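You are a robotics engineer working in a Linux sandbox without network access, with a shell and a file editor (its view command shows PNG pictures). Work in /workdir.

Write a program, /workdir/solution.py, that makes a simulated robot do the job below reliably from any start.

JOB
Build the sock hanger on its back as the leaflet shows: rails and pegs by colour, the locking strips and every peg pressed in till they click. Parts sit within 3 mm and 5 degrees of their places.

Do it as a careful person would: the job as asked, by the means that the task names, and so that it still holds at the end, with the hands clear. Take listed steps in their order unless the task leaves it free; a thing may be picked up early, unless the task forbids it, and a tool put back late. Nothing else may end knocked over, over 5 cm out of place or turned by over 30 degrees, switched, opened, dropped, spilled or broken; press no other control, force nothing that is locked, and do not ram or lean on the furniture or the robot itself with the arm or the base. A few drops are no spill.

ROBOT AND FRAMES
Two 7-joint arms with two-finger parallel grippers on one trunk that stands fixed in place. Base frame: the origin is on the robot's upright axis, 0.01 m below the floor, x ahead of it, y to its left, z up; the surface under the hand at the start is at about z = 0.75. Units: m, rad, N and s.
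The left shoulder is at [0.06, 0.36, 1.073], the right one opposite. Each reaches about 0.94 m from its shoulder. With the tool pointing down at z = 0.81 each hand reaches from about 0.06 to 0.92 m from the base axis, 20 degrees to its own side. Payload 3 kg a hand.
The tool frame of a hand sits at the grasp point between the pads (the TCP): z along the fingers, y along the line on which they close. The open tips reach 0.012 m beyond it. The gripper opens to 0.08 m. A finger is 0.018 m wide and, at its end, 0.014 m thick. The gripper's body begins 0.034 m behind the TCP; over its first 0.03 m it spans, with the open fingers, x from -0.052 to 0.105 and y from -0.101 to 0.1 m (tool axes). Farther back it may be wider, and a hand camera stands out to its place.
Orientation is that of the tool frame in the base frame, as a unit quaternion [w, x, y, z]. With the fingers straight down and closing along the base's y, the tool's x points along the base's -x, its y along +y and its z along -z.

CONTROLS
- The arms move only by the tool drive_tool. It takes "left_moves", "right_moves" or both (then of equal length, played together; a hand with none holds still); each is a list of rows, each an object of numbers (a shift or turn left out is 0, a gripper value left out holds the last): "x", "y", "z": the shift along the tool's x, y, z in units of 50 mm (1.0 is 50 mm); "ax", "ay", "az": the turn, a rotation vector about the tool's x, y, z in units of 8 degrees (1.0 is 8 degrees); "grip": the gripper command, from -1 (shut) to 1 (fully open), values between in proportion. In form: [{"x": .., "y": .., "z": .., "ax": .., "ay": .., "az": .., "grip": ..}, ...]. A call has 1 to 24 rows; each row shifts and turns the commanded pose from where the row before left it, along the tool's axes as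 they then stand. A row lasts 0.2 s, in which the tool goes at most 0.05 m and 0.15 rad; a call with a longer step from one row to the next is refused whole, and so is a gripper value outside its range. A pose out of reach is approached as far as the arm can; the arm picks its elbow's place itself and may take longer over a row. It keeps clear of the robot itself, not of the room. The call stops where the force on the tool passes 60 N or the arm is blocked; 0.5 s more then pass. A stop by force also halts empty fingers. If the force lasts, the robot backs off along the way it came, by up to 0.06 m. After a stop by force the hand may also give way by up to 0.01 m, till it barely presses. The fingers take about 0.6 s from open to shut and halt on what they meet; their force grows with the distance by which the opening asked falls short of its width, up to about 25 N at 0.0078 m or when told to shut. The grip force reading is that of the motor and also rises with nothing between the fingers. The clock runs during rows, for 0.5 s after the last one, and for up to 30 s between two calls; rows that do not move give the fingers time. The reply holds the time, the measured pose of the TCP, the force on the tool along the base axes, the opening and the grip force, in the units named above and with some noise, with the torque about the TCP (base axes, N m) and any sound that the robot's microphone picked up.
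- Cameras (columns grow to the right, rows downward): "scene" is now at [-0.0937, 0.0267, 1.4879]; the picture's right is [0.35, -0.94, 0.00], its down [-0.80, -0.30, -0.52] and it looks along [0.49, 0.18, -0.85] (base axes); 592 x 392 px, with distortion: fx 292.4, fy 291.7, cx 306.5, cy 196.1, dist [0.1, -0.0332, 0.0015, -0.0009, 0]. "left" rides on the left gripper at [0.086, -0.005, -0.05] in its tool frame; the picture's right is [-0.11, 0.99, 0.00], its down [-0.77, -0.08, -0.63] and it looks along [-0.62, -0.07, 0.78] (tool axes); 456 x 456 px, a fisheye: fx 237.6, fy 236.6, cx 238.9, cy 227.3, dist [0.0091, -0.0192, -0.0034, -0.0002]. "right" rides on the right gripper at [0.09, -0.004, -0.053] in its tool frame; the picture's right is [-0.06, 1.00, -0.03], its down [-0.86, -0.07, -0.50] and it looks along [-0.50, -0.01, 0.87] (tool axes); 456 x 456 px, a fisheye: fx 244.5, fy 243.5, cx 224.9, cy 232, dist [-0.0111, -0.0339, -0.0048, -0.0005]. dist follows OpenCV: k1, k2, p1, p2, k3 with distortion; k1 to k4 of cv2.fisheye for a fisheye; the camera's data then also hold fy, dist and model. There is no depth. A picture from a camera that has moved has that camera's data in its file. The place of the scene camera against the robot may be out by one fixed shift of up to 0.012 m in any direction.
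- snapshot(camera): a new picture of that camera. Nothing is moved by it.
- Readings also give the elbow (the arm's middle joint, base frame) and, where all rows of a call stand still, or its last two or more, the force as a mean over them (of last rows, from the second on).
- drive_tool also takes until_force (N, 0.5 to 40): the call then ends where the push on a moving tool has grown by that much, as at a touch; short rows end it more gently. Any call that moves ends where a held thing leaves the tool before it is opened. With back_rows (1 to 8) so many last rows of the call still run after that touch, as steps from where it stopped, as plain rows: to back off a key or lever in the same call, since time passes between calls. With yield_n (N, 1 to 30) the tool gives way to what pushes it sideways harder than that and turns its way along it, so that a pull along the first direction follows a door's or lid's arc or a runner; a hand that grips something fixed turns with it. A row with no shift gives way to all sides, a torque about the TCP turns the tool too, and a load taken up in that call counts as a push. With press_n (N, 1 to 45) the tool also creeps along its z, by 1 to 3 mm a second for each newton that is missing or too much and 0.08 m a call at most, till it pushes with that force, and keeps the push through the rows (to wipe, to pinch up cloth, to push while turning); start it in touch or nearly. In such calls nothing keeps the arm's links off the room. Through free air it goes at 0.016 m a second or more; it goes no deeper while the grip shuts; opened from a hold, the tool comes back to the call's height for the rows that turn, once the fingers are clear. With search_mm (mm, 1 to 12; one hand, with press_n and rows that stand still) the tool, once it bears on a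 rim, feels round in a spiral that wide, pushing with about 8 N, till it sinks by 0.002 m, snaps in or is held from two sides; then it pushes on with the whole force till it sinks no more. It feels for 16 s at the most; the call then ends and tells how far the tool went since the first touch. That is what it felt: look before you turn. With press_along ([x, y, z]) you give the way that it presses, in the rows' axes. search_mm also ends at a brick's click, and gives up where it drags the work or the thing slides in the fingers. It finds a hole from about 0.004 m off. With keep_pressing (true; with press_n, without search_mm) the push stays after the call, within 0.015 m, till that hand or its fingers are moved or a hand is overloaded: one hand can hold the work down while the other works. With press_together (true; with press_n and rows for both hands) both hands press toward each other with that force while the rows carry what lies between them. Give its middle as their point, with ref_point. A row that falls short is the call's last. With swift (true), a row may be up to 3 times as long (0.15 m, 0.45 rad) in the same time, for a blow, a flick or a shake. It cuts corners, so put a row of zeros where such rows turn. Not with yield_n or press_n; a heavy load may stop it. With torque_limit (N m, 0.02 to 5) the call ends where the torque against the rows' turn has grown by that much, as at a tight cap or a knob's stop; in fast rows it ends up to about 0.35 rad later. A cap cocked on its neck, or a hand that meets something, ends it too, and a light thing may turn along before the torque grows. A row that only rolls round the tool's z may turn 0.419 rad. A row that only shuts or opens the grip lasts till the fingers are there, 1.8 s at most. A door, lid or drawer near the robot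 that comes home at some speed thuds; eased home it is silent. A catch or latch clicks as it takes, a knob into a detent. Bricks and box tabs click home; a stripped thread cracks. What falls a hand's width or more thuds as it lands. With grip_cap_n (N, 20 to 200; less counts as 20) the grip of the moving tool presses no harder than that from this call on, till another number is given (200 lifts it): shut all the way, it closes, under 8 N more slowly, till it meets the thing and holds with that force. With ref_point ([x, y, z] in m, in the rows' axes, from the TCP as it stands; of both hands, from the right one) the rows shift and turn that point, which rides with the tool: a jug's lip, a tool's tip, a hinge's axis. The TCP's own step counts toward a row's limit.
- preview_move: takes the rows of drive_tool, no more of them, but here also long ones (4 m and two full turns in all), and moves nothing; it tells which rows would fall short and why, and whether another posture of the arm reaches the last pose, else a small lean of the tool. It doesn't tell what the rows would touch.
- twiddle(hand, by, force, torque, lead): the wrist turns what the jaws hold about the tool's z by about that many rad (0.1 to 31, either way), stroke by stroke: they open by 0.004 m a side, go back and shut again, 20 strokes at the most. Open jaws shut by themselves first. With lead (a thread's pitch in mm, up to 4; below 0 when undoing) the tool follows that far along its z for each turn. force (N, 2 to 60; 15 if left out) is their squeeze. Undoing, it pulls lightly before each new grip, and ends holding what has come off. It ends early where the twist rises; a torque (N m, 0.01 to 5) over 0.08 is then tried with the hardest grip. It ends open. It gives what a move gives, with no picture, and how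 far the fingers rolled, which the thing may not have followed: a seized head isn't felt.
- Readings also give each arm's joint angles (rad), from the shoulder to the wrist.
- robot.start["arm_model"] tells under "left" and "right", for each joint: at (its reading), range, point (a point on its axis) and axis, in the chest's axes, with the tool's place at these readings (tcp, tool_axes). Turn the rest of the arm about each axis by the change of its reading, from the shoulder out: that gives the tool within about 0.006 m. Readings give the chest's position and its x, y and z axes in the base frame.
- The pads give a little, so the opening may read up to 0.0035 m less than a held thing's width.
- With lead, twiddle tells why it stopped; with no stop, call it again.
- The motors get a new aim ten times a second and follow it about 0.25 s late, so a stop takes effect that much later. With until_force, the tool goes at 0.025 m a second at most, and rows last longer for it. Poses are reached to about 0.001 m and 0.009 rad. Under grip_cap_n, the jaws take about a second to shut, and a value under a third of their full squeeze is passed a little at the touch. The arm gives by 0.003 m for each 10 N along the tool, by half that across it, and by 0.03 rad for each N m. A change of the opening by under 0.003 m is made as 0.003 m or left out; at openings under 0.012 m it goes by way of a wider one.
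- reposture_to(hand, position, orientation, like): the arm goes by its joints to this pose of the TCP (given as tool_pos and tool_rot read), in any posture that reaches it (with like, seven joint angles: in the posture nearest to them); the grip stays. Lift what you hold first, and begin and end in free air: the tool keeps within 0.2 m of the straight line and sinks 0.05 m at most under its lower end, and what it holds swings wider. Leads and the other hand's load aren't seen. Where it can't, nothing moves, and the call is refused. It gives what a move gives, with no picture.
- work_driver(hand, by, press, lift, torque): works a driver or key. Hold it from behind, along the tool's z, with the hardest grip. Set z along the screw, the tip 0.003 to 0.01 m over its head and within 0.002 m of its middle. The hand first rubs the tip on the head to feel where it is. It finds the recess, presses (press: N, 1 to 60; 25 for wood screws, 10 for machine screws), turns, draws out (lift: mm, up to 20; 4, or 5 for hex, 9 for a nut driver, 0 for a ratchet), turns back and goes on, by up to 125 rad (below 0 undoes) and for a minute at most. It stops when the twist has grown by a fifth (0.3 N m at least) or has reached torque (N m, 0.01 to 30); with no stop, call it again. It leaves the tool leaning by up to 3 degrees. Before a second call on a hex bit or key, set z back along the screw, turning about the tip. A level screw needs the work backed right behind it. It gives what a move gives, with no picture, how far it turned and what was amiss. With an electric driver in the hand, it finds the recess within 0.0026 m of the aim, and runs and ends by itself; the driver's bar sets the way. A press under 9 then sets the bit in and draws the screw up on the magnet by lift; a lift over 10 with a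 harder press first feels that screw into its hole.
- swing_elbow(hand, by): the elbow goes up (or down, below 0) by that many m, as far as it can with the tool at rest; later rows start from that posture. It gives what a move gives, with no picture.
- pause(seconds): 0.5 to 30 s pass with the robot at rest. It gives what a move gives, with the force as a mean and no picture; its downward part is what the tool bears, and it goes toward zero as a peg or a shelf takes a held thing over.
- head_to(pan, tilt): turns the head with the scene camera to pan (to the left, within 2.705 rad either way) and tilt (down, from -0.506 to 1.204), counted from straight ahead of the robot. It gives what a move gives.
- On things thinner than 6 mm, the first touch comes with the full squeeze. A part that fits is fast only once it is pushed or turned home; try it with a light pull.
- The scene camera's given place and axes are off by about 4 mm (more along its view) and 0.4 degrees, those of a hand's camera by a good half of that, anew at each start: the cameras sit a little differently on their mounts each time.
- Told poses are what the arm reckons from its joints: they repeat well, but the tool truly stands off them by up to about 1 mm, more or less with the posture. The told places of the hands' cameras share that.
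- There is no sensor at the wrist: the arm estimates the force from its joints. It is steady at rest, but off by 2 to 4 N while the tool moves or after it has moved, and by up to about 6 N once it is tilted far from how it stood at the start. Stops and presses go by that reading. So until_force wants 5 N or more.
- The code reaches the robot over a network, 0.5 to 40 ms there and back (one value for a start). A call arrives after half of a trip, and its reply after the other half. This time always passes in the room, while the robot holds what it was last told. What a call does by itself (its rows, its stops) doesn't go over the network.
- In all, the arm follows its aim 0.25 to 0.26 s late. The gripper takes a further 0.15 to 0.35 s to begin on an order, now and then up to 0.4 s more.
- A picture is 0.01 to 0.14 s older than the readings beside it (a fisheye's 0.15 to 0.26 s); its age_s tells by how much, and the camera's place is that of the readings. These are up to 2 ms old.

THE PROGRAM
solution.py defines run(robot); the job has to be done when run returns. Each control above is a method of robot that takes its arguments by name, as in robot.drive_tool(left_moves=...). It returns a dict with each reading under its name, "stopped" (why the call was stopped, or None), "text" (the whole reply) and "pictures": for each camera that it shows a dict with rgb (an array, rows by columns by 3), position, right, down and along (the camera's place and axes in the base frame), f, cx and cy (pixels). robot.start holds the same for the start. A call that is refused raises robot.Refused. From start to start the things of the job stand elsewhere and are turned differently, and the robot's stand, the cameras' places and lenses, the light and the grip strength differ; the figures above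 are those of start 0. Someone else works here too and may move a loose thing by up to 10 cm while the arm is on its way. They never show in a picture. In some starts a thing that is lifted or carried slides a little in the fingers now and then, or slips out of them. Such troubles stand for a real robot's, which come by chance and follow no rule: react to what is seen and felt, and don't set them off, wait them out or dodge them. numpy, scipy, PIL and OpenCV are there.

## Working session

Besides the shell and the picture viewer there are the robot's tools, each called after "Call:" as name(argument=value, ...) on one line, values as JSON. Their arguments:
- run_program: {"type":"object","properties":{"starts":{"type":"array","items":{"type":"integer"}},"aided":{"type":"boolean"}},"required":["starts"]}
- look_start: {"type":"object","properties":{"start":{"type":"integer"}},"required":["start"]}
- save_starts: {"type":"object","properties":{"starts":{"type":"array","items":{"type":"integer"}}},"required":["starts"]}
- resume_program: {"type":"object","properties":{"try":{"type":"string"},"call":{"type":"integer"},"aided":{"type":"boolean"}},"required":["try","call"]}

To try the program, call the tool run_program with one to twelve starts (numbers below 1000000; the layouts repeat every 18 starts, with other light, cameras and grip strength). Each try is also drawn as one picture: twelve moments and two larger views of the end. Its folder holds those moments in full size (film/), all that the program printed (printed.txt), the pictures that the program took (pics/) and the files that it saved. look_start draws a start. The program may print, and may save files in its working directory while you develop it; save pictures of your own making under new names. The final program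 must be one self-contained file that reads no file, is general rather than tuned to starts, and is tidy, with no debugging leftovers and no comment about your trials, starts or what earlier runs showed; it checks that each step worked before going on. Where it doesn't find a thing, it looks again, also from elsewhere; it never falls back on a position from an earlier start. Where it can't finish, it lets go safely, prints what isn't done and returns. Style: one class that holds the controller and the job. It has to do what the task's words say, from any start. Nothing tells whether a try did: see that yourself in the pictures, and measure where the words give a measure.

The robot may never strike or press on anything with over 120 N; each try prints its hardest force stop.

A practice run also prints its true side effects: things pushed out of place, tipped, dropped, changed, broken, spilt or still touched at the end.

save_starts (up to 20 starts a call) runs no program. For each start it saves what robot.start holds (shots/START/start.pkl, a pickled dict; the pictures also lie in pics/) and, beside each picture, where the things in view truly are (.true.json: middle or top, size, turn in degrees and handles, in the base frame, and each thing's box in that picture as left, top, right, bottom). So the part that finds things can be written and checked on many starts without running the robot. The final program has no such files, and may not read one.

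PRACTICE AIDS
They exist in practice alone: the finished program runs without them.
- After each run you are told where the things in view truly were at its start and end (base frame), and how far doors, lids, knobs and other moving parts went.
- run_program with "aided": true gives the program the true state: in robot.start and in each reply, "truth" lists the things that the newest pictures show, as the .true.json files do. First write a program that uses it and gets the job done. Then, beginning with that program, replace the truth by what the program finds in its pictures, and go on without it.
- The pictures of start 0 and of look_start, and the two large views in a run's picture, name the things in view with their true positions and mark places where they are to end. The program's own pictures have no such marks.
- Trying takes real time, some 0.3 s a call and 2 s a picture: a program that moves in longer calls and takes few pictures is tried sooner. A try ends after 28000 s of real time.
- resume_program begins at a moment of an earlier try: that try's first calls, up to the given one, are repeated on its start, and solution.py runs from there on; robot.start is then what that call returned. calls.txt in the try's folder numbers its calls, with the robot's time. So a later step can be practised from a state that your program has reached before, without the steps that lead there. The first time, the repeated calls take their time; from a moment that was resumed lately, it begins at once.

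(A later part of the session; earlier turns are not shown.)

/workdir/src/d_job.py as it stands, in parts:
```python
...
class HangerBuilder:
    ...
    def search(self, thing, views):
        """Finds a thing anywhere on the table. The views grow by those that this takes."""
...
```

Call:
run_program(starts=[168,169,170,173], aided=true)

```text
start 168: the program ran to its end; ended at 1656 s after 827 calls; force stops 1, the hardest at 97 N; side effects: none; picture: runs/046_start168/film.png
truly, at the start (base frame, m): hanger frame middle [0.491, 0.119, 0.764], turned -84.0 degrees; blue rail middle [0.514, 0.431, 0.757], turned -90.0 degrees; yellow rail middle [0.653, 0.047, 0.757], turned -12.0 degrees; green rail middle [0.61, 0.541, 0.757], turned -65.0 degrees; pink rail middle [0.338, 0.134, 0.757], turned 2.0 degrees; blue swivel peg middle [0.504, -0.199, 0.794], turned 37.0 degrees; blue swivel peg middle [0.392, -0.157, 0.794], turned -97.0 degrees; blue swivel peg middle [0.479, -0.082, 0.794], turned -67.0 degrees; yellow swivel peg middle [0.582, -0.201, 0.794], turned -44.0 degrees; yellow swivel peg middle [0.548, -0.161, 0.794], turned 31.0 degrees; yellow swivel peg middle [0.46, -0.237, 0.794], turned -146.0 degrees; green swivel peg middle [0.426, -0.197, 0.794], turned 16.0 degrees; green swivel peg middle [0.495, -0.276, 0.794], turned 124.0 degrees; green swivel peg middle [0.538, -0.239, 0.794], turned -97.0 degrees; pink swivel peg middle [0.513, -0.122, 0.794], turned -64.0 degrees; pink swivel peg middle [0.436, -0.12, 0.794], turned 112.0 degrees
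truly, at the end (base frame, m): hanger frame middle [0.496, 0.106, 0.764], turned -85.0 degrees; blue rail middle [0.485, 0.219, 0.765], turned -85.0 degrees; yellow rail middle [0.492, 0.144, 0.765], turned -85.0 degrees; green rail middle [0.5, 0.068, 0.765], turned -85.0 degrees; pink rail middle [0.506, -0.007, 0.765], turned 95.0 degrees; blue swivel peg middle [0.431, 0.214, 0.8], turned 95.0 degrees; blue swivel peg middle [0.485, 0.219, 0.8], turned -85.0 degrees; blue swivel peg middle [0.539, 0.224, 0.8], turned -84.0 degrees; yellow swivel peg middle [0.438, 0.139, 0.8], turned 94.0 degrees; yellow swivel peg middle [0.492, 0.144, 0.8], turned 95.0 degrees; yellow swivel peg middle [0.546, 0.149, 0.801], turned -85.0 degrees; green swivel peg middle [0.445, 0.063, 0.8], turned 96.0 degrees; green swivel peg middle [0.5, 0.068, 0.8], turned 95.0 degrees; green swivel peg middle [0.554, 0.073, 0.8], turned -85.0 degrees; pink swivel peg middle [0.56, -0.002, 0.8], turned -84.0 degrees; pink swivel peg middle [0.506, -0.007, 0.801], turned 96.0 degrees
The sock hanger is built.
s1.043 G37  gRl{slid@55 0 -3 t0}(h 1 -2 p-0). yRl(h 88 -0 p-1)wwwwww(down@99)(LOST@104)(face 0 t0 z23)l. bRl. pRl. oSl.P! oSl.P! bPl<OUT@231>(LOST@231)(face 1 t0 z0)(LOST@244)(face 1 t0 z-0)?(LOST@257)(face 1 t0 z-0)?(LOST@270)(face 1 t0 z-0)?(LOST@283)(face 1 t0 z-0)?(LOST@296)(face 1 t0 z-0)?l{kick@323 z-3 t0}H{slid@342 1 16 t0}^-15.2@356f14.9s-3.rs-2! bPr.! bPr! | yPr! yPr! yPr<DROP@511>(LOST@511)(face 1 t29 z17)[room@518][CART@518<thud@524>(search white frame@527) [ -0. -13.  -0.]](LOST@527)(face 1 t0 z0) yPlHf10.0[CART@568(search white frame@577) [ 16. 178.   0.]][CART@577(search white frame@586) [0. 2. 0.]]r! | gPr! gPr<DROP@638>(LOST@638)(face seat t0 z8)r! gPr<DROP@672>(LOST@672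)(face 1 t24 z14)lH! | pPr<DROP@731>(LOST@731)(face seat t0 z8)r..! pPr! pPr! | tilts

start 169: the program ran to its end; ended at 3176 s after 1542 calls; force stops 2, the hardest at 126 N; side effects: none; picture: runs/046_start169/film.png
truly, at the start (base frame, m): hanger frame middle [0.63, 0.185, 0.759], turned -83.0 degrees; blue rail middle [0.502, 0.457, 0.753], turned -55.0 degrees; yellow rail middle [0.452, 0.148, 0.753], turned 11.0 degrees; green rail middle [0.68, 0.374, 0.753], turned -66.0 degrees; pink rail middle [0.481, 0.347, 0.753], turned -82.0 degrees; blue swivel peg middle [0.714, -0.076, 0.786], turned 40.0 degrees; blue swivel peg middle [0.709, -0.007, 0.786], turned -24.0 degrees; blue swivel peg middle [0.788, -0.134, 0.786], turned 177.0 degrees; yellow swivel peg middle [0.677, -0.048, 0.786], turned -50.0 degrees; yellow swivel peg middle [0.682, -0.117, 0.786], turned -141.0 degrees; yellow swivel peg middle [0.746, -0.036, 0.786], turned -12.0 degrees; green swivel peg middle [0.751, -0.105, 0.786], turned -124.0 degrees; green swivel peg middle [0.82, -0.094, 0.786], turned 5.0 degrees; green swivel peg middle [0.645, -0.088, 0.786], turned -74.0 degrees; pink swivel peg middle [0.756, -0.175, 0.786], turned 170.0 degrees; pink swivel peg middle [0.719, -0.146, 0.786], turned -158.0 degrees
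truly, at the end (base frame, m): hanger frame middle [0.642, 0.179, 0.759], turned -79.0 degrees; blue rail middle [0.623, 0.278, 0.76], turned -79.0 degrees; yellow rail middle [0.635, 0.211, 0.76], turned 101.0 degrees; green rail middle [0.649, 0.146, 0.76], turned -79.0 degrees; pink rail middle [0.661, 0.079, 0.76], turned -79.0 degrees; blue swivel peg middle [0.575, 0.269, 0.791], turned 100.0 degrees; blue swivel peg middle [0.623, 0.278, 0.791], turned -80.0 degrees; blue swivel peg middle [0.67, 0.287, 0.793], turned -80.0 degrees; yellow swivel peg middle [0.683, 0.221, 0.792], turned 101.0 degrees; yellow swivel peg middle [0.635, 0.211, 0.791], turned 101.0 degrees; yellow swivel peg middle [0.587, 0.202, 0.792], turned -79.0 degrees; green swivel peg middle [0.601, 0.136, 0.791], turned 101.0 degrees; green swivel peg middle [0.649, 0.146, 0.792], turned -79.0 degrees; green swivel peg middle [0.696, 0.155, 0.791], turned 101.0 degrees; pink swivel peg middle [0.613, 0.07, 0.792], turned -79.0 degrees; pink swivel peg middle [0.661, 0.079, 0.792], turned -79.0 degrees
The sock hanger is built.
s0.937 G44  gRl. yRl. bRl. pRl. oSl.P! oSl.P! bPl..! bPl<DROP@239>(LOST@239)(face 1 t0 z1)[room@246/4.3:0{kick@256 z1 t4}r(down@256)(LOST@261)(face 0 t0 z-1)][room@268r(down@274)(LOST@279)(face 0 t0 z-2)][room@286r(down@292)(LOST@297)(face 0 t0 z-2)][room@304r(down@310)(LOST@315)(face 0 t0 z-2)][room@322r(down@328)(LOST@333)(face 0 t0 z-2)][room@340{kick@346 z-16 t0}r(down@346)(LOST@351)(face 0 t0 z-1)][room@358r(down@364)(LOST@369)(face 0 t0 z-2)][room@376r(down@382)(LOST@386)(face 0 t0 z-2)][room@393r(down@399)(LOST@403)(face 0 t0 z-2)][room@410r(down@416)(LOST@420)(face 0 t0 z-2)][room@428]w(LOST@433)(face 1 t0 z1)(DRAG@428 c10 [-2. 19. -0.])r{kick@459 z4 t1}Hs-4^-3.4@469f3.6.!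 bPl<thud@510><DROP@511>(hand over failed@514)(LOST@514)(face 1 t0 z9)[room@529][CART@529(search white frame@538) [-0.  2.  0.]](LOST@538)(face 0 t0 z-1) bPl(down@573)(LOST@577)(face 0 t0 z-1)l{kick@602 z4 t4}Hs-7f13.0f5.0f8.3[CART@632(search white frame@644) [ 1. -0.  0.]](SHORT@645)l! | yPr{kick@691 z6 t3}Hs-6^-5.5@701f5.8.l{slid@745 0 6 t0}! yPl{kick@767 z4 t5}Hs-6^-4.5@777f5.1.l! yPl(down@821)<DROP@824>(LOST@826)(face 0 t0 z-1)l{kick@852 z4 t4}Hs-6! |/2.8:3 gPr(down@877)(LOST@882)(face 0 t0 z-2)r{kick@907 z4 t3}Hs-7f3.7s-4! gPl{kick@948 z-3 t22}Hs2{slid@967 1 3 t23}.s-4{slid@990 -1 4 t24}./5.0:24 sh0.17^-3.2@1021(WEDGED@991)/2.2:8{kick@1029 z5 t8}rs-7! gPl(down@1051)<DROP@1054>(LOST@1056)(face 1 t0 z0)lH! |/4.7:6. pPr(down@1119)(LOST@1124)(face 0 t0 z-2)r{kick@1149 z4 t3}Hs-7^-4.0@1162f4.3s-3{slid@1194 9 14 t1}^-15.3@1208s-30f15.0s-15^9.4@1227^4.4@1247^4.6@1262^3.9@1278f-1.5^8.1@1297^2.8@1318^3.2@1334.l.! pPl(down@1387)<OUT@1388>(LOST@1390)(face 0 t0 z-0)r{kick@1419 z8 t5}Hs-10f7.7s-2.l! pPl(down@1463)(LOST@1467)(face 0 t0 z-1)lHs-8f4.8s-3! |/4.9:. tilts

start 170: the program ran to its end; ended at 862 s after 372 calls; force stops 0; side effects: none; picture: runs/046_start170/film.png
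truly, at the start (base frame, m): hanger frame middle [0.572, -0.08, 0.753], turned 78.0 degrees; blue rail middle [0.724, 0.249, 0.746], turned -120.0 degrees; yellow rail middle [0.589, 0.139, 0.746], turned -88.0 degrees; green rail middle [0.716, 0.392, 0.746], turned -157.0 degrees; pink rail middle [0.684, 0.218, 0.746], turned -120.0 degrees; blue swivel peg middle [0.545, -0.337, 0.781], turned -115.0 degrees; blue swivel peg middle [0.475, -0.426, 0.781], turned -90.0 degrees; blue swivel peg middle [0.591, -0.394, 0.781], turned -109.0 degrees; yellow swivel peg middle [0.552, -0.288, 0.781], turned -168.0 degrees; yellow swivel peg middle [0.583, -0.443, 0.781], turned -76.0 degrees; yellow swivel peg middle [0.599, -0.345, 0.781], turned 65.0 degrees; green swivel peg middle [0.537, -0.386, 0.781], turned -144.0 degrees; green swivel peg middle [0.606, -0.296, 0.781], turned -136.0 degrees; green swivel peg middle [0.498, -0.279, 0.781], turned -143.0 degrees; pink swivel peg middle [0.491, -0.328, 0.781], turned 129.0 degrees; pink swivel peg middle [0.483, -0.377, 0.781], turned 103.0 degrees
truly, at the end (base frame, m): hanger frame middle [0.576, -0.082, 0.753], turned 79.0 degrees; blue rail middle [0.556, -0.188, 0.754], turned -101.0 degrees; yellow rail middle [0.57, -0.117, 0.754], turned -101.0 degrees; green rail middle [0.583, -0.047, 0.754], turned -101.0 degrees; pink rail middle [0.597, 0.023, 0.754], turned -101.0 degrees; blue swivel peg middle [0.544, -0.337, 0.781], turned -115.0 degrees; blue swivel peg middle [0.556, -0.188, 0.787], turned 79.0 degrees; blue swivel peg middle [0.567, 0.134, 0.748], turned -56.0 degrees; yellow swivel peg middle [0.552, -0.288, 0.781], turned -168.0 degrees; yellow swivel peg middle [0.583, -0.443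, 0.781], turned -76.0 degrees; yellow swivel peg middle [0.598, -0.345, 0.781], turned 63.0 degrees; green swivel peg middle [0.537, -0.386, 0.781], turned -144.0 degrees; green swivel peg middle [0.606, -0.296, 0.781], turned -136.0 degrees; green swivel peg middle [0.498, -0.279, 0.781], turned -143.0 degrees; pink swivel peg middle [0.491, -0.328, 0.781], turned 129.0 degrees; pink swivel peg middle [0.483, -0.377, 0.781], turned 103.0 degrees
Stopped: too many looks. Not put in: blue peg, blue peg, yellow peg, yellow peg, yellow peg, green peg, green peg, green peg, pink peg, pink peg, pink peg.
s0.991 G25  gRl. yRlw. pRlww. bRl[c13]{slid@127 1 4 t4}w{slid@133 -1 -3 t1}. oSlw.P! oSl.P! bPr<DROP@217>(LOST@217)(face 1 t30 z15)r(down@232)(LOST@236)(face 1 t0 z1)rHs-3.! bPr<thud@295><DROP@296>(LOST@296)(face 1 t21 z11)(LOST@305)(face 1 t20 z7)?(LOST@314)(face 1 t18 z8)?(LOST@323)(face 1 t20 z8)?(LOST@332)(face 1 t24 z11)?(LOST@342)(face 1 t21 z9)?(LOST@351)(face 1 t20 z9)?r(down@364) tilts 93,

start 173: the program ran to its end; ended at 1576 s after 838 calls; force stops 0; side effects: none; picture: runs/046_start173/film.png
truly, at the start (base frame, m): hanger frame middle [0.578, 0.101, 0.746], turned -76.0 degrees; blue rail middle [0.542, 0.551, 0.739], turned 90.0 degrees; yellow rail middle [0.448, 0.275, 0.739], turned -87.0 degrees; green rail middle [0.593, 0.33, 0.739], turned -96.0 degrees; pink rail middle [0.501, 0.385, 0.739], turned 80.0 degrees; blue swivel peg middle [0.748, -0.209, 0.774], turned -163.0 degrees; blue swivel peg middle [0.753, -0.305, 0.774], turned 125.0 degrees; blue swivel peg middle [0.693, -0.164, 0.774], turned 111.0 degrees; yellow swivel peg middle [0.7, -0.308, 0.774], turned 63.0 degrees; yellow swivel peg middle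 [0.64, -0.167, 0.774], turned -56.0 degrees; yellow swivel peg middle [0.643, -0.215, 0.774], turned 70.0 degrees; green swivel peg middle [0.751, -0.257, 0.774], turned -126.0 degrees; green swivel peg middle [0.745, -0.161, 0.774], turned 177.0 degrees; green swivel peg middle [0.695, -0.212, 0.774], turned 26.0 degrees; pink swivel peg middle [0.698, -0.26, 0.774], turned 21.0 degrees; pink swivel peg middle [0.645, -0.263, 0.774], turned 56.0 degrees
truly, at the end (base frame, m): hanger frame middle [0.567, 0.093, 0.746], turned -76.0 degrees; blue rail middle [0.542, 0.194, 0.747], turned 104.0 degrees; yellow rail middle [0.559, 0.126, 0.747], turned -76.0 degrees; green rail middle [0.575, 0.059, 0.747], turned -76.0 degrees; pink rail middle [0.592, -0.007, 0.747], turned 104.0 degrees; blue swivel peg middle [0.591, 0.206, 0.779], turned -76.0 degrees; blue swivel peg middle [0.542, 0.194, 0.779], turned 104.0 degrees; blue swivel peg middle [0.494, 0.182, 0.779], turned -77.0 degrees; yellow swivel peg middle [0.511, 0.114, 0.78], turned 104.0 degrees; yellow swivel peg middle [0.559, 0.126, 0.779], turned -76.0 degrees; yellow swivel peg middle [0.607, 0.138, 0.779], turned -76.0 degrees; green swivel peg middle [0.527, 0.047, 0.779], turned 103.0 degrees; green swivel peg middle [0.575, 0.059, 0.779], turned 104.0 degrees; green swivel peg middle [0.624, 0.072, 0.779], turned 104.0 degrees; pink swivel peg middle [0.64, 0.005, 0.779], turned 104.0 degrees; pink swivel peg middle [0.592, -0.007, 0.78], turned 104.0 degrees
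The sock hanger is built.
s0.957 G33  yRl. gRl. bRl. pRl. oSl.P! oSl.P! bPr<DROP@192>(LOST@192)(face 1 t19 z9)r(down@206)(LOST@210)(face 1 t0 z1)rH.! bPr<DROP@269>(LOST@269)(face 1 t0 z1)r(down@282)(LOST@286)(face 1 t0 z1)rHs-4.! bPr! | yPr.! yPr.! yPr<DROP@425>(LOST@425)(face 0 t14 z5)[room@439][CART@439(search white frame@448) [-2. -7.  0.]](LOST@448)(face 0 t0 z1) yPl{kick@477 z5 t3}Hs-5f14.1f5.8f0.1f8.4[CART@513(search white frame@522) [ 15. 179.  -0.]][CART@522(search white frame@534) [-0. -2.  0.]]r! | gPr<DROP@569>(LOST@569)(face 1 t3 z16)r(down@582)(LOST@586)(face 1 t0 z1)rHs-4..! gPr.s2! gPr! | pPrs30f-18.4s3^8.7@722f0.3s3^8.8@741s3.r.! pPrs-2.! pPr! | tilts
```

```bash
cd /workdir && for r in 168 169; do echo == $r; grep -n "STOP" runs/046_start$r/trace.txt | grep -v "FORCE" | cut -c1-420; done; cat dev/tr.py; cat dev/at.py
```

```text
== 168
610:231 drive l 19  t 441.1 [0.5369, 0.2555, 0.8633] yaw 5.7 lean 0.9 0.3 F [-0.9, -0.6, -0.9] gap 0.0 15.3 STOP stopped in row 16 (left hand): the held thing left the tool 
1021:342 drive r 2  t 785.3 [0.5433, 0.2248, 0.804] yaw 5.6 lean -0.2 0.4 F [1.4, -0.8, 2.5] gap 0.0126 34.9 STOP stopped in row 2 (right hand): the force on the tool passed its limit at 97 N (the readings are from after the stop) {'stops so far': '1, the hardest at 97 N'}
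== 169
165:61 drive l 2 {'until_force': 7} t 156.9 [0.635, 0.1515, 0.7689] yaw 7.5 lean -0.0 -0.1 F [-0.6, 0.8, -2.0] gap 0.0144 31.5 STOP stopped in row 2 (left hand): the force on the tool passed its limit at 60 N (the readings are from after the stop) {'stops so far': '1, the hardest at 60 N'}
3277:1194 drive l 2  t 2632.7 [0.6973, 0.088, 0.7908] yaw 8.9 lean 0.7 1.2 F [-2.6, 0.7, 2.7] gap 0.0115 27.3 STOP stopped in row 2 (left hand): the force on the tool passed its limit at 126 N (the readings are from after the stop) {'stops so far': '2, the hardest at 126 N'}
3702:1388 drive l 23  t 2841.7 [0.4809, 0.1996, 0.8123] yaw -107.4 lean 0.4 -0.2 F [-1.2, 0.4, -2.5] gap 0.0 20.9 STOP stopped in row 11 (left hand): the held thing left the tool {'stops so far': '2, the hardest at 126 N'}
import re,sys
# tr.py run first last  : compact trace between call numbers (first may be a pattern, last a count with +)
L=open(f'/workdir/runs/{sys.argv[1]}/trace.txt').read().split('\n')
a=sys.argv[2]
i=next(k for k,l in enumerate(L) if (l.startswith(a+' ') if a.isdigit() else a in l))
n=int(sys.argv[3]);out=[]
for l in L[i:]:
    if re.match(r'\d',l):
        n-=1
        if n<0: break
    l=re.sub(r" t [\d.]+ "," ",l);l=re.sub(r"\{'until_force': (\d+)\}",r"uf\1",l);l=re.sub(r"STOP stopped in row \d+ \(\w+ hand\): FORCE","STOP",l)
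    l=re.sub(r",? ?'stops so far': '[^']*'","",l).replace('{}','').replace('drive ','').replace('(the readings are from after the stop)','').replace('the force on the tool passed its ','')
    l=re.sub(r"\[(-?0\.\d+), (-?0\.\d+), ([01]\.\d+)\] yaw",lambda m:'%.1f %.1f %.1f y'%tuple(float(x)*1e3 for x in m.groups()),l)
    l=re.sub(r"gap (\S+)",lambda m:'g%.1f'%(float(m[1])*1e3) if float(m[1])<1 else m[0],l).replace(',','').replace('lean ','L')
    l=re.sub(' +',' ',l).replace('[ ','[').replace(' ]',']')
    if 'true-believed' in l and out: out[-1]+=' |'+l.replace('true-believed ','').replace('tilt ','t').replace(' / ','/')
    else: out.append(l)
print('\n'.join(o[:200] for o in out))
exec(open('/workdir/dev/vt.py').read())
# at.py cols scale run:call ...   the first hand picture at or after that call
ims=[]
for a in sys.argv[3:]:
    run,n=a.split(':');S=pickle.load(open(f'/workdir/runs/{run}/shots.pkl','rb'))
    s=next(s for s in S if s['n']>=int(n));im=s['pic']['rgb'][...,::-1]
    im=np.ascontiguousarray(cv2.copyMakeBorder(im[:,68:524],32,32,0,0,0) if s['cam']=='scene' else im[::-1,::-1]);cv2.putText(im,run[9:]+':%d'%s['n'],(4,16),0,.6,(0,255,255),2);ims.append(im)
sheet(ims,int(sys.argv[1]),'/workdir/tmp/a.png',float(sys.argv[2]))
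```

```bash
cd /workdir && python3 dev/tr.py 046_start168 322 38 | grep -v "^ fit"; echo; python3 dev/tr.py 046_start169 1176 36 | grep -v "^ fit"
```

```text
322 r 24 468.2 -331.2 1046.0 y 39.2 L8.7 -7.5 F [-1.5 -0.9 -0.2] g12.6 34.9 J [-0.2 -0.4 0.2 2.6 0.3 1.0 -0.9] 
323 r 12 474.1 -432.8 1063.1 y -9.9 L0.2 -0.2 F [0.2 -0.8 -1.6] g12.6 35.2 J [-0.4 -0.4 0.2 2.5 0.1 1.0 -0.1]  | [0.1 -0.3 -2.9] t0/0.3
324 repos r 0 473.3 -432.9 1063.2 y -9.8 L0.2 -0.1 F [1.2 -2.1 -1.0] g12.6 35.7 J [-0.2 -0.4 -0.0 2.5 0.0 1.0 -0.0] 
325 r 23 546.6 250.9 865.4 y 5.8 L0.1 -0.0 F [-0.2 -0.4 1.2] g12.6 35.2  | [-0.3 0.1 -3.2] t0/0.2
326 snapshot right #83 line blue peg 4
 hold changed [-0.01 0.02 -0.01 -0.19 0. 0.08]
 swing 1.0
327 r 6 547.1 227.3 854.1 y 5.8 L0.2 -0.1 F [0.7 -1.7 0.0] g12.6 35.0  | [-0.9 -0.4 -2.9] t0/0.0
328 r 2 uf7 546.5 227.6 820.2 y 5.8 L0.2 -0.1 F [0.0 -0.8 0.3] g12.6 34.6 STOP  | [-0.2 0.2 -3.] t0/0.0
329 r 2 546.9 226.9 820.1 y 5.8 L0.3 -0.1 F [-0.6 -1.1 2.7] g12.6 34.7  | [-0.7 -0.1 -2.9] t1/0.1
330 r 2 548.0 226.9 820.1 y 5.8 L0.6 -0.1 F [-0.6 -0.8 7.4] g12.6 35.2  | [-0.8 -0.1 -2.9] t1/0.4
331 r 2 547.9 227.0 820.1 y 5.8 L0.6 -0.3 F [0.4 -2.1 11.9] g12.6 35.1  | [-0.7 -0.2 -2.9] t1/0.4
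332 r 2 547.5 227.7 820.0 y 5.8 L0.2 -0.4 F [1.2 -1.8 16.2] g12.6 35.3  | [-0.3 0.1 -2.8] t1/0.2
333 r 2 547.3 227.5 820.0 y 5.7 L0.4 -0.4 F [2.7 -0.1 18.8] g12.6 35.1  | [-0.1 0.2 -2.8] t1/0.3
334 r 2 547.4 227.8 819.9 y 5.8 L0.5 -0.0 F [2.9 -1.8 21.8] g12.6 35.2  | [-0.1 -0.1 -2.7] t0/0.3
335 r 2 547.3 227.6 819.9 y 5.8 L0.7 -0.1 F [2.2 -0.6 23.9] g12.6 34.8  | [-0. 0.1 -2.7] t1/0.5
336 r 2 547.4 227.7 819.8 y 5.8 L0.5 -0.0 F [1.3 -0.3 28.3] g12.6 34.9  | [-0.1 0. -2.6] t0/0.3
337 r 2 547.3 227.6 819.8 y 5.8 L0.5 -0.1 F [2.4 -0.4 30.8] g12.6 34.8  | [-0. 0.1 -2.6] t1/0.3
338 r 2 547.2 227.3 819.7 y 5.8 L0.6 -0.3 F [3.1 0.4 35.7] g12.6 34.8  | [-0.1 -0.6 -2.5] t1/0.4
339 r 2 547.2 227.3 819.6 y 5.8 L0.7 -0.3 F [2.6 0.2 38.5] g12.6 35.5  | [-0.1 -0.6 -2.4] t1/0.5
340 r 2 547.4 227.5 819.4 y 6.1 L0.2 -0.4 F [3.1 -0.9 42.4] g12.6 35.2  | [-0.2 0.3 -2.2] t0/0.2
341 r 2 547.5 227.5 819.3 y 6.1 L0.3 -0.2 F [2.0 -0.5 46.2] g12.6 34.4  | [-0.3 0.3 -2.1] t0/0.2
342 r 2 543.3 224.8 804.0 y 5.6 L-0.2 0.4 F [1.4 -0.8 2.5] g12.6 34.9 STOP stopped in row 2 (right hand): limit at 97 N  | [1. -0. 13.3] t0/0.6
343 r 2 547.3 226.9 804.0 y 5.6 L0.4 0.2 F [-1.3 -2.8 7.7] g12.6 35.3  | [0.9 -0.2 13.2] t0/0.4
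344 r 2 547.1 227.4 804.0 y 6.0 L0.3 -0.5 F [-0.2 -3.5 9.8] g12.6 35.0  | [0.1 -0.6 13.2] t1/0.4
345 r 2 547.5 227.8 803.7 y 6.0 L0.3 -0.1 F [-0.2 -3.5 14.9] g12.6 35.3  | [0.7 -0.1 13.5] t0/0.1
346 r 2 547.4 228.0 803.7 y 6.0 L0.3 -0.2 F [0.5 -3.9 17.9] g12.6 34.9  | [0.8 -0.3 13.5] t0/0.2
347 r 2 547.5 227.8 803.7 y 5.8 L0.7 -0.1 F [1.5 -3.0 21.1] g12.6 34.2  | [0.7 -0.1 13.5] t1/0.5
348 r 2 547.4 227.7 803.7 y 5.8 L0.7 -0.3 F [2.5 -1.1 23.1] g12.6 35.0  | [0.8 0. 13.5] t1/0.5
349 r 2 547.5 227.8 803.6 y 5.8 L0.5 -0.0 F [-0.4 1.3 30.6] g12.6 35.5  | [0.7 -0.1 13.6] t0/0.3
350 r 2 547.4 227.6 803.5 y 5.8 L0.3 -0.2 F [0.0 0.5 33.4] g12.6 35.1  | [0.8 0.1 13.7] t0/0.2
351 r 2 547.2 227.3 803.5 y 5.7 L0.6 -0.3 F [0.4 2.6 36.6] g12.6 34.4  | [1. -0.6 13.7] t1/0.4
352 r 2 547.2 227.3 803.4 y 5.7 L0.6 -0.3 F [-0.4 1.6 40.1] g12.6 35.3  | [1. -0.6 13.8] t0/0.4
353 r 2 547.2 227.4 803.3 y 5.8 L0.5 -0.1 F [1.2 1.2 41.9] g12.6 34.2  | [1. -0.7 13.9] t0/0.3
354 r 2 547.2 227.7 803.2 y 6.0 L0.4 -0.3 F [-0.8 -1.2 47.3] g12.6 34.9  | [1. -0. 14.] t0/0.3
355 r 2 547.3 227.5 802.7 y 5.8 L0.1 -0.3 F [1.4 -0.4 49.3] g12.6 34.9  | [-0. 0.3 14.5] t0/0.2
356 r 6 547.6 227.7 803.0 y 5.8 L-0.2 -0.2 F [0.0 0.2 4.7] g12.6 35.1  | [0.6 0.1 14.2] t0/0.4
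 pushed blue peg 4 -15.2 False first touch [-0.3 0.6 2.3]
357 r 3 546.9 227.8 817.8 y 6.0 L-0.2 -0.2 F [-0.9 -1.5 -0.3] g12.6 35.0  | [0.3 0. 14.4] t0/0.4
358 snapshot right #84 out
359 r 8 545.0 251.5 868.8 y 5.5 L0.6 -0.0 F [-1.3 -1.6 0.3] g12.6 35.1  | [0.3 0.3 13.4] t1/0.4

1176 l 6 703.1 89.8 843.2 y 9.3 L0.0 0.2 F [0.0 0.5 -1.3] g11.3 36.4  | [0.2 -0.5 -0.3] t2/0.4
1177 l 2 uf7 702.5 89.6 812.0 y 9.3 L0.0 0.2 F [1.3 -0.5 0.8] g11.3 36.3 STOP  | [-0.5 -0.6 -0.1] t2/0.4
1178 l 2 702.5 89.3 811.9 y 8.8 L0.5 0.3 F [0.5 0.4 4.2] g11.3 36.1  | [-0.5 -0.8 0.] t2/0.5
1179 l 2 702.7 89.7 811.8 y 9.2 L0.0 0.5 F [-4.7 -0.5 8.7] g11.3 36.2  | [-0.3 -0.5 0.1] t2/0.6
1180 l 2 702.5 89.3 811.8 y 9.2 L0.6 -0.0 F [-3.4 1.9 11.3] g11.3 36.1  | [-0.5 -0.8 0.1] t2/0.3
1181 l 2 703.0 89.8 811.7 y 9.1 L-0.2 0.6 F [-7.3 1.6 16.2] g11.3 36.5  | [-0. -0.5 -0.8] t2/0.8
1182 l 2 703.3 90.9 804.9 y 9.2 L0.4 0.1 F [0.1 1.5 8.4] g11.3 36.3  | [0.4 -0.4 0.] t1/0.3
1183 l 2 703.3 90.6 804.9 y 9.2 L0.4 -0.2 F [0.1 2.6 13.3] g11.3 36.0  | [0.4 -0.6 0.] t2/0.2
1184 l 2 703.6 90.5 804.8 y 8.9 L0.0 0.3 F [0.3 3.8 15.7] g11.3 36.3  | [-0.4 -0.7 0.1] t1/0.5
1185 l 2 703.6 90.1 804.9 y 8.9 L0.1 0.3 F [-0.9 5.4 21.0] g11.3 36.1  | [-0.3 -0.1 0.] t1/0.5
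1186 l 2 703.5 90.0 804.9 y 9.6 L0.1 0.1 F [1.1 5.2 24.2] g11.3 36.2  | [-0.4 -0.2 0.] t1/0.3
1187 l 2 703.4 89.7 804.9 y 8.9 L0.3 -0.0 F [2.1 6.1 28.6] g11.3 36.2  | [0.5 -0.6 0.] t2/0.1
1188 l 2 703.4 89.7 804.8 y 9.1 L0.0 0.1 F [1.9 5.9 31.4] g11.3 36.0  | [0.5 -0.7 0.1] t1/0.3
1189 l 2 703.3 89.5 804.7 y 9.2 L0.2 0.1 F [2.2 7.2 36.3] g11.3 36.4  | [0.3 -0.8 0.2] t2/0.2
1190 l 2 703.5 89.5 804.6 y 9.3 L0.3 0.6 F [1.2 6.6 38.8] g11.3 36.4  | [0.4 -0.8 0.3] t1/0.7
1191 l 2 703.2 89.5 804.6 y 8.9 L0.1 0.2 F [3.0 6.1 42.4] g11.3 36.8  | [0.2 -0.8 0.3] t1/0.4
1192 l 2 703.7 89.5 804.2 y 8.9 L0.0 0.2 F [2.3 8.3 46.9] g11.3 36.4  | [0.7 -0.9 0.7] t1/0.4
1193 l 2 703.6 89.7 803.7 y 9.1 L0.1 -0.1 F [4.6 7.8 48.3] g11.3 36.8  | [0.7 -0.7 1.2] t0/0.1
1194 l 2 697.3 88.0 790.8 y 8.9 L0.7 1.2 F [-2.6 0.7 2.7] g11.5 27.3 STOP stopped in row 2 (left hand): limit at 126 N  | [-9.5 0.4 14.3] t1/1.4
1195 l 2 701.5 89.0 790.6 y 8.8 L0.1 0.4 F [-5.5 -0.4 7.0] g11.5 37.0  | [-9.3 0.4 14.4] t0/0.6
1196 l 2 702.4 89.0 790.4 y 9.2 L0.1 -0.0 F [-7.0 0.3 12.2] g11.5 36.7  | [-8.5 0.3 14.5] t0/0.2
1197 l 2 703.3 89.0 790.3 y 8.9 L0.1 -0.1 F [-6.2 -1.8 16.2] g11.5 36.5  | [-8.6 0.2 14.6] t0/0.1
1198 l 2 703.6 89.0 790.3 y 9.1 L0.2 0.2 F [-6.9 -2.5 18.9] g11.5 36.5  | [-8.3 0.2 14.7] t0/0.3
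1199 l 2 703.5 89.0 790.2 y 9.1 L0.2 -0.1 F [-5.2 -3.7 23.4] g11.5 36.3  | [-8.4 0.2 14.7] t0/0.0
1200 l 2 703.7 89.0 790.3 y 9.3 L0.3 0.3 F [-7.1 -3.2 28.2] g11.5 35.9  | [-8.2 0.2 14.7] t0/0.5
1201 l 2 703.6 89.1 790.2 y 9.2 L0.2 0.1 F [-4.2 -5.8 30.4] g11.3 35.7  | [-8.4 -0.7 14.7] t0/0.2
1202 l 2 703.5 89.4 790.2 y 9.1 L0.2 -0.0 F [-3.4 -5.1 34.3] g11.3 36.0  | [-8.5 -0.4 14.7] t0/0.1
1203 l 2 703.2 89.5 790.1 y 8.9 L0.2 -0.0 F [-0.9 -6.7 36.9] g11.3 36.3  | [-8.7 -0.2 14.8] t0/0.1
1204 l 2 703.2 89.5 790.0 y 9.1 L0.2 -0.0 F [-1.9 -5.1 42.3] g11.3 35.8  | [-8.7 -0.2 14.9] t0/0.1
1205 l 2 703.3 89.5 790.0 y 9.2 L0.3 -0.0 F [-2.2 -4.2 45.2] g11.3 35.6  | [-8.6 -0.2 14.9] t0/0.1
1206 l 2 703.2 89.5 790.0 y 9.2 L0.3 -0.0 F [-1.4 -4.8 49.0] g11.3 35.4  | [-8.7 -0.2 14.9] t0/0.1
1207 l 2 703.3 89.6 790.0 y 8.9 L0.2 0.1 F [-3.7 -4.5 52.6] g11.3 35.5  | [-8.6 -0.2 14.9] t0/0.2
1208 l 6 703.3 89.6 790.3 y 8.9 L0.1 -0.1 F [-2.7 2.2 3.7] g11.3 35.6  | [-8.6 -0.2 14.6] t0/0.1
 pushed pink peg 1 -15.3 False first touch [-0.1 -0.2 6.7]
1209 l 3 702.7 89.8 805.3 y 8.9 L0.1 0.1 F [0.5 0.1 -2.9] g11.3 35.8  | [-9.2 0.1 14.7] t0/0.3
1210 snapshot left #220 out
1211 l 8 706.6 115.8 856.3 y 11.0 L0.3 0.3 F [0.9 1.0 -1.4] g11.3 35.0  | [-8.5 -0.7 14.7] t1/0.5
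```

```bash
cd /workdir && cat > tmp/fs.py <<'EOF'
import re,glob,sys
pat=re.compile(r"^(\d+) drive (\w) (\d+) (.*?) ?t [\d.]+ \[([^\]]*)\] yaw.*? F \[([^\]]*)\] gap (\S+) (\S+)(.*)")
rows=[]
for f in sorted(glob.glob('/workdir/runs/0[2-9]*/trace.txt')):
    prev=None;part='';grip=''
    for l in open(f):
        if l.startswith('-- take'):
            part=' '.join(l.split()[2:4]); m=re.search(r'\[(.*?)\]',l); grip=m[1].split()[2] if m else ''
        if l.startswith('-- hand over'): grip='H'
        if l.startswith('-- press home'): grip='tips'
        m=pat.match(l)
        if not m: continue
        z=float(m[5].split(',')[2])*1000;F=float(m[6].split(',')[2])
        s=re.search(r'passed its limit at (\d+)',l)
        if prev and 'peg' in part and prev[1]>24 and (prev[0]-z>1.5 or s or 'snap' in l):
            rows.append((f.split('/')[3],m[1],part,grip,prev[1],prev[0]-z,'snap' in l or 'click' in l,int(s[1]) if s else 0,float(m[8])))
        elif s: print('other',f.split('/')[3],m[1],part,grip,prev and round(prev[1]),round(prev[0]-z,1),'snap' in l,s[1],m[4])
        prev=(z,F)
print(len(rows))
for r in sorted(rows,key=lambda r:-r[7]):
    if r[7] or r[5]>7: print('%s %s %s g%s F%.0f dz%.1f %s stop %d grip %.0f'%r)
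import numpy as np
for lo,hi in ((24,30),(30,35),(35,40),(40,45),(45,60)):
    R=[r for r in rows if lo<=r[4]<hi]; print(lo,hi,len(R),'stops',sum(r[7]>0 for r in R),'long',sum(r[5]>7 for r in R))
EOF
python3 tmp/fs.py
```

```text
other 020_start52 58 yellow rail 15.12 -2 17.7 False 60 {'until_force': 7}
other 020_start52 1074 green peg 54.68 0 17.7 False 89 
other 022_start51 79 yellow rail 14.94 0 35.4 False 60 {'until_force': 7}
other 024_start60 386 green peg 47.99 9 0.3 False 74 
other 024_start60 396 green peg 47.99 4 0.2 False 74 
other 024_start60 397 green peg 47.99 10 -8.5 False 60 
other 024_start63 97 green rail 22.73 -2 37.9 False 123 
other 028_start78 267 blue peg 27.06 0 -3.1 False 60 {'grip_cap_n': 36}
other 041_start168 498 pink peg H 0 -7.9 False 60 
other 046_start169 61 green rail 14.81 -2 42.3 False 60 {'until_force': 7}
285
046_start169 1194 pink peg gH F48 dz12.9 False stop 126 grip 27
032_start84 175 blue peg g48.49 F40 dz8.9 False stop 97 grip 30
046_start168 342 blue peg gH F46 dz15.3 False stop 97 grip 35
029_start78 642 pink peg g48.04 F44 dz7.7 True stop 95 grip 34
020_start44 497 pink peg g52.65 F45 dz7.1 True stop 92 grip 65
032_start84 259 blue peg g48.49 F42 dz8.6 False stop 89 grip 31
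033_start90 457 yellow peg g48.15 F42 dz2.7 False stop 78 grip 33
020_start52 270 yellow peg g54.68 F29 dz4.0 True stop 70 grip 56
024_start60 374 green peg g47.99 F56 dz1.0 False stop 65 grip 0
024_start60 385 green peg g47.99 F55 dz1.6 False stop 64 grip 0
041_start168 405 blue peg g54.72 F39 dz14.6 False stop 61 grip 30
035_start92 426 yellow peg g46.3 F29 dz6.4 False stop 60 grip 23
020_start48 212 blue peg g55.4 F30 dz14.2 False stop 0 grip 24
022_start36 370 green peg g55.63 F38 dz10.2 False stop 0 grip 28
022_start36 415 pink peg g55.63 F35 dz8.2 True stop 0 grip 28
022_start48 311 yellow peg g55.44 F25 dz7.6 True stop 0 grip 32
022_start51 434 yellow peg g59.03 F45 dz7.1 True stop 0 grip 35
023_start71 271 yellow peg g59.66 F36 dz8.5 True stop 0 grip 35
024_start62 740 yellow peg g45.71 F27 dz8.5 True stop 0 grip 24
025_start58 532 green peg g44.75 F42 dz7.3 True stop 0 grip 33
025_start64 324 yellow peg g44.21 F37 dz8.6 True stop 0 grip 28
025_start65 367 green peg g44.51 F38 dz7.7 True stop 0 grip 33
025_start68 264 yellow peg g46.39 F42 dz9.1 True stop 0 grip 30
025_start68 368 green peg g46.39 F44 dz10.1 True stop 0 grip 30
025_start68 392 green peg g53.47 F45 dz9.7 True stop 0 grip 31
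025_start68 468 pink peg g46.39 F30 dz7.4 True stop 0 grip 30
028_start77 248 blue peg g46.19 F30 dz8.3 True stop 0 grip 22
028_start77 273 blue peg g46.19 F33 dz9.7 True stop 0 grip 22
029_start78 507 green peg g54.85 F39 dz8.4 True stop 0 grip 33
029_start78 530 green peg g54.85 F40 dz14.5 True stop 0 grip 33
030_start81 277 blue peg g44.08 F45 dz7.1 True stop 0 grip 34
030_start81 408 yellow peg g44.08 F48 dz8.0 True stop 0 grip 35
031_start81 259 blue peg g44.05 F46 dz10.0 True stop 0 grip 34
032_start84 233 blue peg g47.99 F37 dz8.7 True stop 0 grip 29
032_start85 191 blue peg g43.89 F31 dz12.6 False stop 0 grip 34
032_start85 732 pink peg g43.89 F45 dz8.8 True stop 0 grip 31
033_start86 199 blue peg g46.33 F36 dz10.6 True stop 0 grip 30
033_start87 392 green peg g45.3 F42 dz11.7 True stop 0 grip 32
033_start89 219 blue peg g45.77 F40 dz8.1 False stop 0 grip 33
033_start89 323 yellow peg g45.77 F40 dz8.5 True stop 0 grip 33
033_start90 452 yellow peg g48.15 F27 dz9.3 False stop 0 grip 33
033_start90 516 yellow peg g55.6 F35 dz7.2 True stop 0 grip 29
035_start89 395 green peg g45.76 F41 dz9.9 True stop 0 grip 33
035_start89 504 pink peg g45.76 F37 dz7.2 True stop 0 grip 36
035_start92 300 yellow peg g46.3 F28 dz7.7 False stop 0 grip 23
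035_start92 405 yellow peg g46.3 F26 dz7.8 True stop 0 grip 23
035_start93 223 yellow peg g43.94 F27 dz8.0 True stop 0 grip 23
036_start155 413 green peg g44.42 F42 dz7.1 True stop 0 grip 38
036_start98 264 yellow peg g45.7 F31 dz7.9 True stop 0 grip 28
036_start98 350 green peg g45.7 F42 dz8.5 True stop 0 grip 28
039_start160 537 green peg gH F39 dz8.8 True stop 0 grip 26
039_start162 389 blue peg g55.75 F32 dz7.4 True stop 0 grip 30
039_start162 530 yellow peg gH F45 dz18.4 False stop 0 grip 34
039_start162 582 yellow peg g55.75 F34 dz7.8 True stop 0 grip 30
041_start165 228 blue peg g43.91 F43 dz8.4 True stop 0 grip 21
042_start165 66 green peg gH F44 dz14.7 False stop 0 grip 21
042_start165 191 green peg g43.91 F45 dz8.5 True stop 0 grip 21
045_start169 275 blue peg g43.82 F27 dz8.5 True stop 0 grip 35
045_start172 925 green peg g44.14 F43 dz16.0 True stop 0 grip 39
046_start168 400 blue peg g47.47 F32 dz7.7 True stop 0 grip 30
046_start169 745 yellow peg g43.86 F41 dz11.3 True stop 0 grip 35
24 30 153 stops 2 long 9
30 35 61 stops 0 long 9
35 40 31 stops 2 long 13
40 45 21 stops 3 long 14
45 60 19 stops 5 long 11
```

```bash
cd /workdir && python3 dev/tr.py 046_start168 231 36 | grep -v "^ fit" | grep -v snapshot; echo; python3 dev/tr.py 046_start168 297 14 | grep -v "^ fit" | grep -v snapshot; echo;  python3 dev/tr.py 046_start170 296 30 | grep -v "^ fit" | grep -v snapshot; python3 dev/at.py 2 1.3 046_start168:235 046_start168:240 046_start170:300 046_start170:305
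```

```text
231 l 19 536.9 255.5 863.3 y 5.7 L0.9 0.3 F [-0.9 -0.6 -0.9] g0.0 15.3 STOP stopped in row 16 (left hand): the held thing left the tool 
 hold changed [0. 0. 0. 0. 0. 0.]
-- LOST blue peg 4
232 l 11 544.2 262.9 880.2 y 39.8 L0.1 10.2 F [0.6 -0.1 0.5] g79.9 0.1 
234 l 14 547.1 253.8 880.4 y -12.3 L0.1 -0.1 F [-0.1 -0.6 0.7] g79.9 0.2 
236 l 14 540.8 247.3 879.4 y -64.4 L-0.4 10.1 F [0.0 0.2 0.5] g79.9 0.1 
 found 1 [506.75 294.26 750.41 -0.08 0.14 62.62]
-- take blue peg 4 left 8.14 [-16. 0. 14.61 0. 0. 0.] gap 30.8 to None
239 l 23 499.3 281.0 815.1 y 63.1 L0.2 0.0 F [-0.2 0.2 0.7] g30.9 0.0 
241 l 2 499.2 278.8 802.2 y 62.7 L0.0 -0.0 F [-0.1 0.5 0.8] g30.9 0.0 
242 l 1 uf12 500.0 278.8 774.3 y 62.5 L-0.3 0.4 F [-0.7 0.0 1.4] g30.9 0.0 STOP 
243 l 1 500.0 278.9 774.3 y 62.5 L-0.2 0.5 F [-0.8 -0.2 1.3] g30.9 0.2 
244 l 5 499.4 280.0 823.8 y 62.5 L-0.2 0.5 F [0.3 0.3 0.9] g30.9 0.0 
-- LOST blue peg 4
245 l 9 514.4 300.9 880.4 y 44.0 L0.4 10.2 F [0.2 -0.7 -0.2] g80.1 0.0 
247 l 14 517.1 292.0 880.1 y -8.9 L-0.2 -0.1 F [0.1 0.3 -0.5] g80.1 0.0 
249 l 14 511.3 283.8 879.3 y -60.0 L0.1 10.6 F [-0.7 0.3 1.0] g80.1 0.2 
 found 1 [507.07 294.16 750.13 0.01 0.04 62.98]
-- take blue peg 4 left 7.94 [-16. 0. 14.61 0. 0. 0.] gap 30.8 to None
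252 l 23 499.3 279.8 814.4 y 62.9 L0.1 0.4 F [1.0 -0.4 -0.4] g30.9 0.0 
254 l 2 499.2 280.3 803.2 y 62.5 L-0.3 0.0 F [0.1 -0.3 -0.8] g30.9 0.1 
255 l 1 uf12 499.6 279.6 774.5 y 62.3 L-0.2 -0.1 F [-0.3 -0.7 1.7] g30.9 0.8 STOP 
256 l 1 499.6 279.6 774.5 y 62.3 L-0.2 -0.1 F [-0.1 -0.6 1.6] g30.9 0.2 
257 l 5 499.7 280.5 823.9 y 62.3 L0.2 0.0 F [0.1 -0.8 -0.5] g30.9 0.1 
-- LOST blue peg 4
258 l 9 514.1 300.7 880.4 y 43.6 L0.1 10.4 F [0.3 -0.7 -0.6] g79.6 0.2 
260 l 14 516.5 292.1 879.3 y -8.6 L0.1 0.0 F [-0.7 0.0 0.2] g79.6 0.0 
262 l 14 511.6 285.3 879.9 y -60.0 L-0.1 10.1 F [-0.5 0.0 0.1] g79.6 0.1 
 found 1 [507.2 294.01 749.86 0.04 0.04 62.78]
-- take blue peg 4 left 4.97 [-16. 0. 14.61 0. 0. 0.] gap 25.8 to None
265 l 23 499.8 280.7 814.4 y 62.7 L0.0 -0.4 F [1.1 -1.0 -0.7] g25.5 0.0 

297 l 9 515.2 300.1 879.9 y 43.2 L0.4 10.4 F [-0.5 0.9 -0.3] g79.9 0.1 
299 l 14 517.3 292.5 880.2 y -8.3 L0.0 -0.6 F [-0.3 1.4 0.5] g79.9 0.0 
301 l 14 511.9 284.7 879.8 y -60.6 L-0.3 10.3 F [-0.7 0.4 1.1] g79.9 0.0 
 found 1 [508.86 293.19 749.95 0.03 0.01 65.33]
-- take blue peg 4 left 4.19 [-16. 0. 14.61 0. 0. 0.] gap 25.8 to None
304 l 23 503.1 279.0 814.0 y 65.5 L0.3 -0.0 F [0.4 0.4 0.5] g25.8 0.0 
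306 l 2 501.7 279.8 802.2 y 65.1 L-0.1 -0.2 F [-0.2 -0.1 -0.2] g25.8 0.1 
307 l 1 uf12 501.7 279.7 763.9 y 64.6 L0.1 0.4 F [-0.3 -0.5 0.9] g25.8 0.1 
308 l 1 {'grip_cap_n': 36} 501.7 279.8 763.9 y 64.6 L0.1 0.4 F [-0.4 -0.6 0.8] g20.7 36.0 
309 l 3 501.9 279.5 781.7 y 64.6 L0.1 0.4 F [-0.2 -1.3 0.6] g20.7 35.8 
-- hand over blue peg 4
310 l 24 455.0 24.6 954.8 y -71.9 L-12.4 -37.9 F [1.1 0.7 -2.5] g20.7 35.1 J [0.7 0.0 -0.1 2.5 1.2 0.6 -1.7] 

296 r 1 597.5 -319.6 905.8 y -16.0 L-0.1 -0.0 F [-0.2 0.3 -0.9] g0.0 19.4 
<DROP>
 hold changed [-0. 0. 0. 0. 0. 0.]
-- LOST blue peg 10
297 r 16 603.2 -311.5 868.4 y 56.3 L-0.0 10.2 F [0.1 -1.1 -0.1] g79.8 0.1 
299 r 14 608.7 -319.7 869.2 y 4.5 L-0.3 0.2 F [0.0 -0.1 -0.1] g79.8 0.0 
301 r 14 604.7 -326.7 868.7 y -48.1 L-0.1 10.5 F [-1.2 -0.4 0.0] g79.8 0.1 
 found 1 [646.54 -338.13 750.14 -0.05 21.35 -19.27]
-- take blue peg 10 right 8.23 [-16. 0. 14.48 0. 0. 0.] gap 36.8 to None
304 r 11 656.2 -336.8 816.1 y -19.4 L-3.4 20.6 F [-0.4 0.4 1.0] g37.2 0.0 
-- LOST blue peg 10
306 r 17 652.3 -329.6 869.0 y 54.3 L0.4 10.5 F [1.0 0.7 0.3] g80.1 0.2 
308 r 14 656.2 -338.1 868.9 y 2.2 L-0.2 -0.1 F [-0.6 -0.5 -0.1] g80.1 0.1 
310 r 14 652.7 -345.7 869.0 y -50.1 L-0.1 10.5 F [-1.1 0.1 1.0] g80.1 0.1 
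 found 1 [649.06 -337.09 746.37 11.01 17.16 -20.94]
-- take blue peg 10 right 2.21 [0. 0. 16.48 0. 16. 0.] gap 36.8 to None
313 r 13 678.4 -356.9 802.0 y -19.7 L8.1 34.5 F [-1.4 0.8 0.5] g36.9 0.0 
-- LOST blue peg 10
315 r 21 655.0 -328.7 869.9 y 54.2 L0.1 10.3 F [0.2 0.1 0.4] g79.8 0.1 
317 r 14 658.4 -337.2 868.7 y 2.3 L0.1 0.2 F [-0.4 0.9 0.9] g79.8 0.1 
319 r 14 655.8 -344.8 869.0 y -50.0 L0.1 9.8 F [-1.1 0.4 1.2] g79.8 0.1 
 found 1 [648.77 -337.65 746.81 7.65 16.9 -20.09]
-- take blue peg 10 right 2.10 [0. 0. 16.48 0. 16. 0.] gap 36.8 to None
322 r 13 677.4 -352.9 803.3 y -19.5 L4.9 34.4 F [-2.1 0.7 0.5] g37.2 0.1 
-- LOST blue peg 10
324 r 21 654.7 -329.9 869.1 y 54.4 L-0.2 10.4 F [0.0 -1.1 0.6] g80.1 0.1 
```

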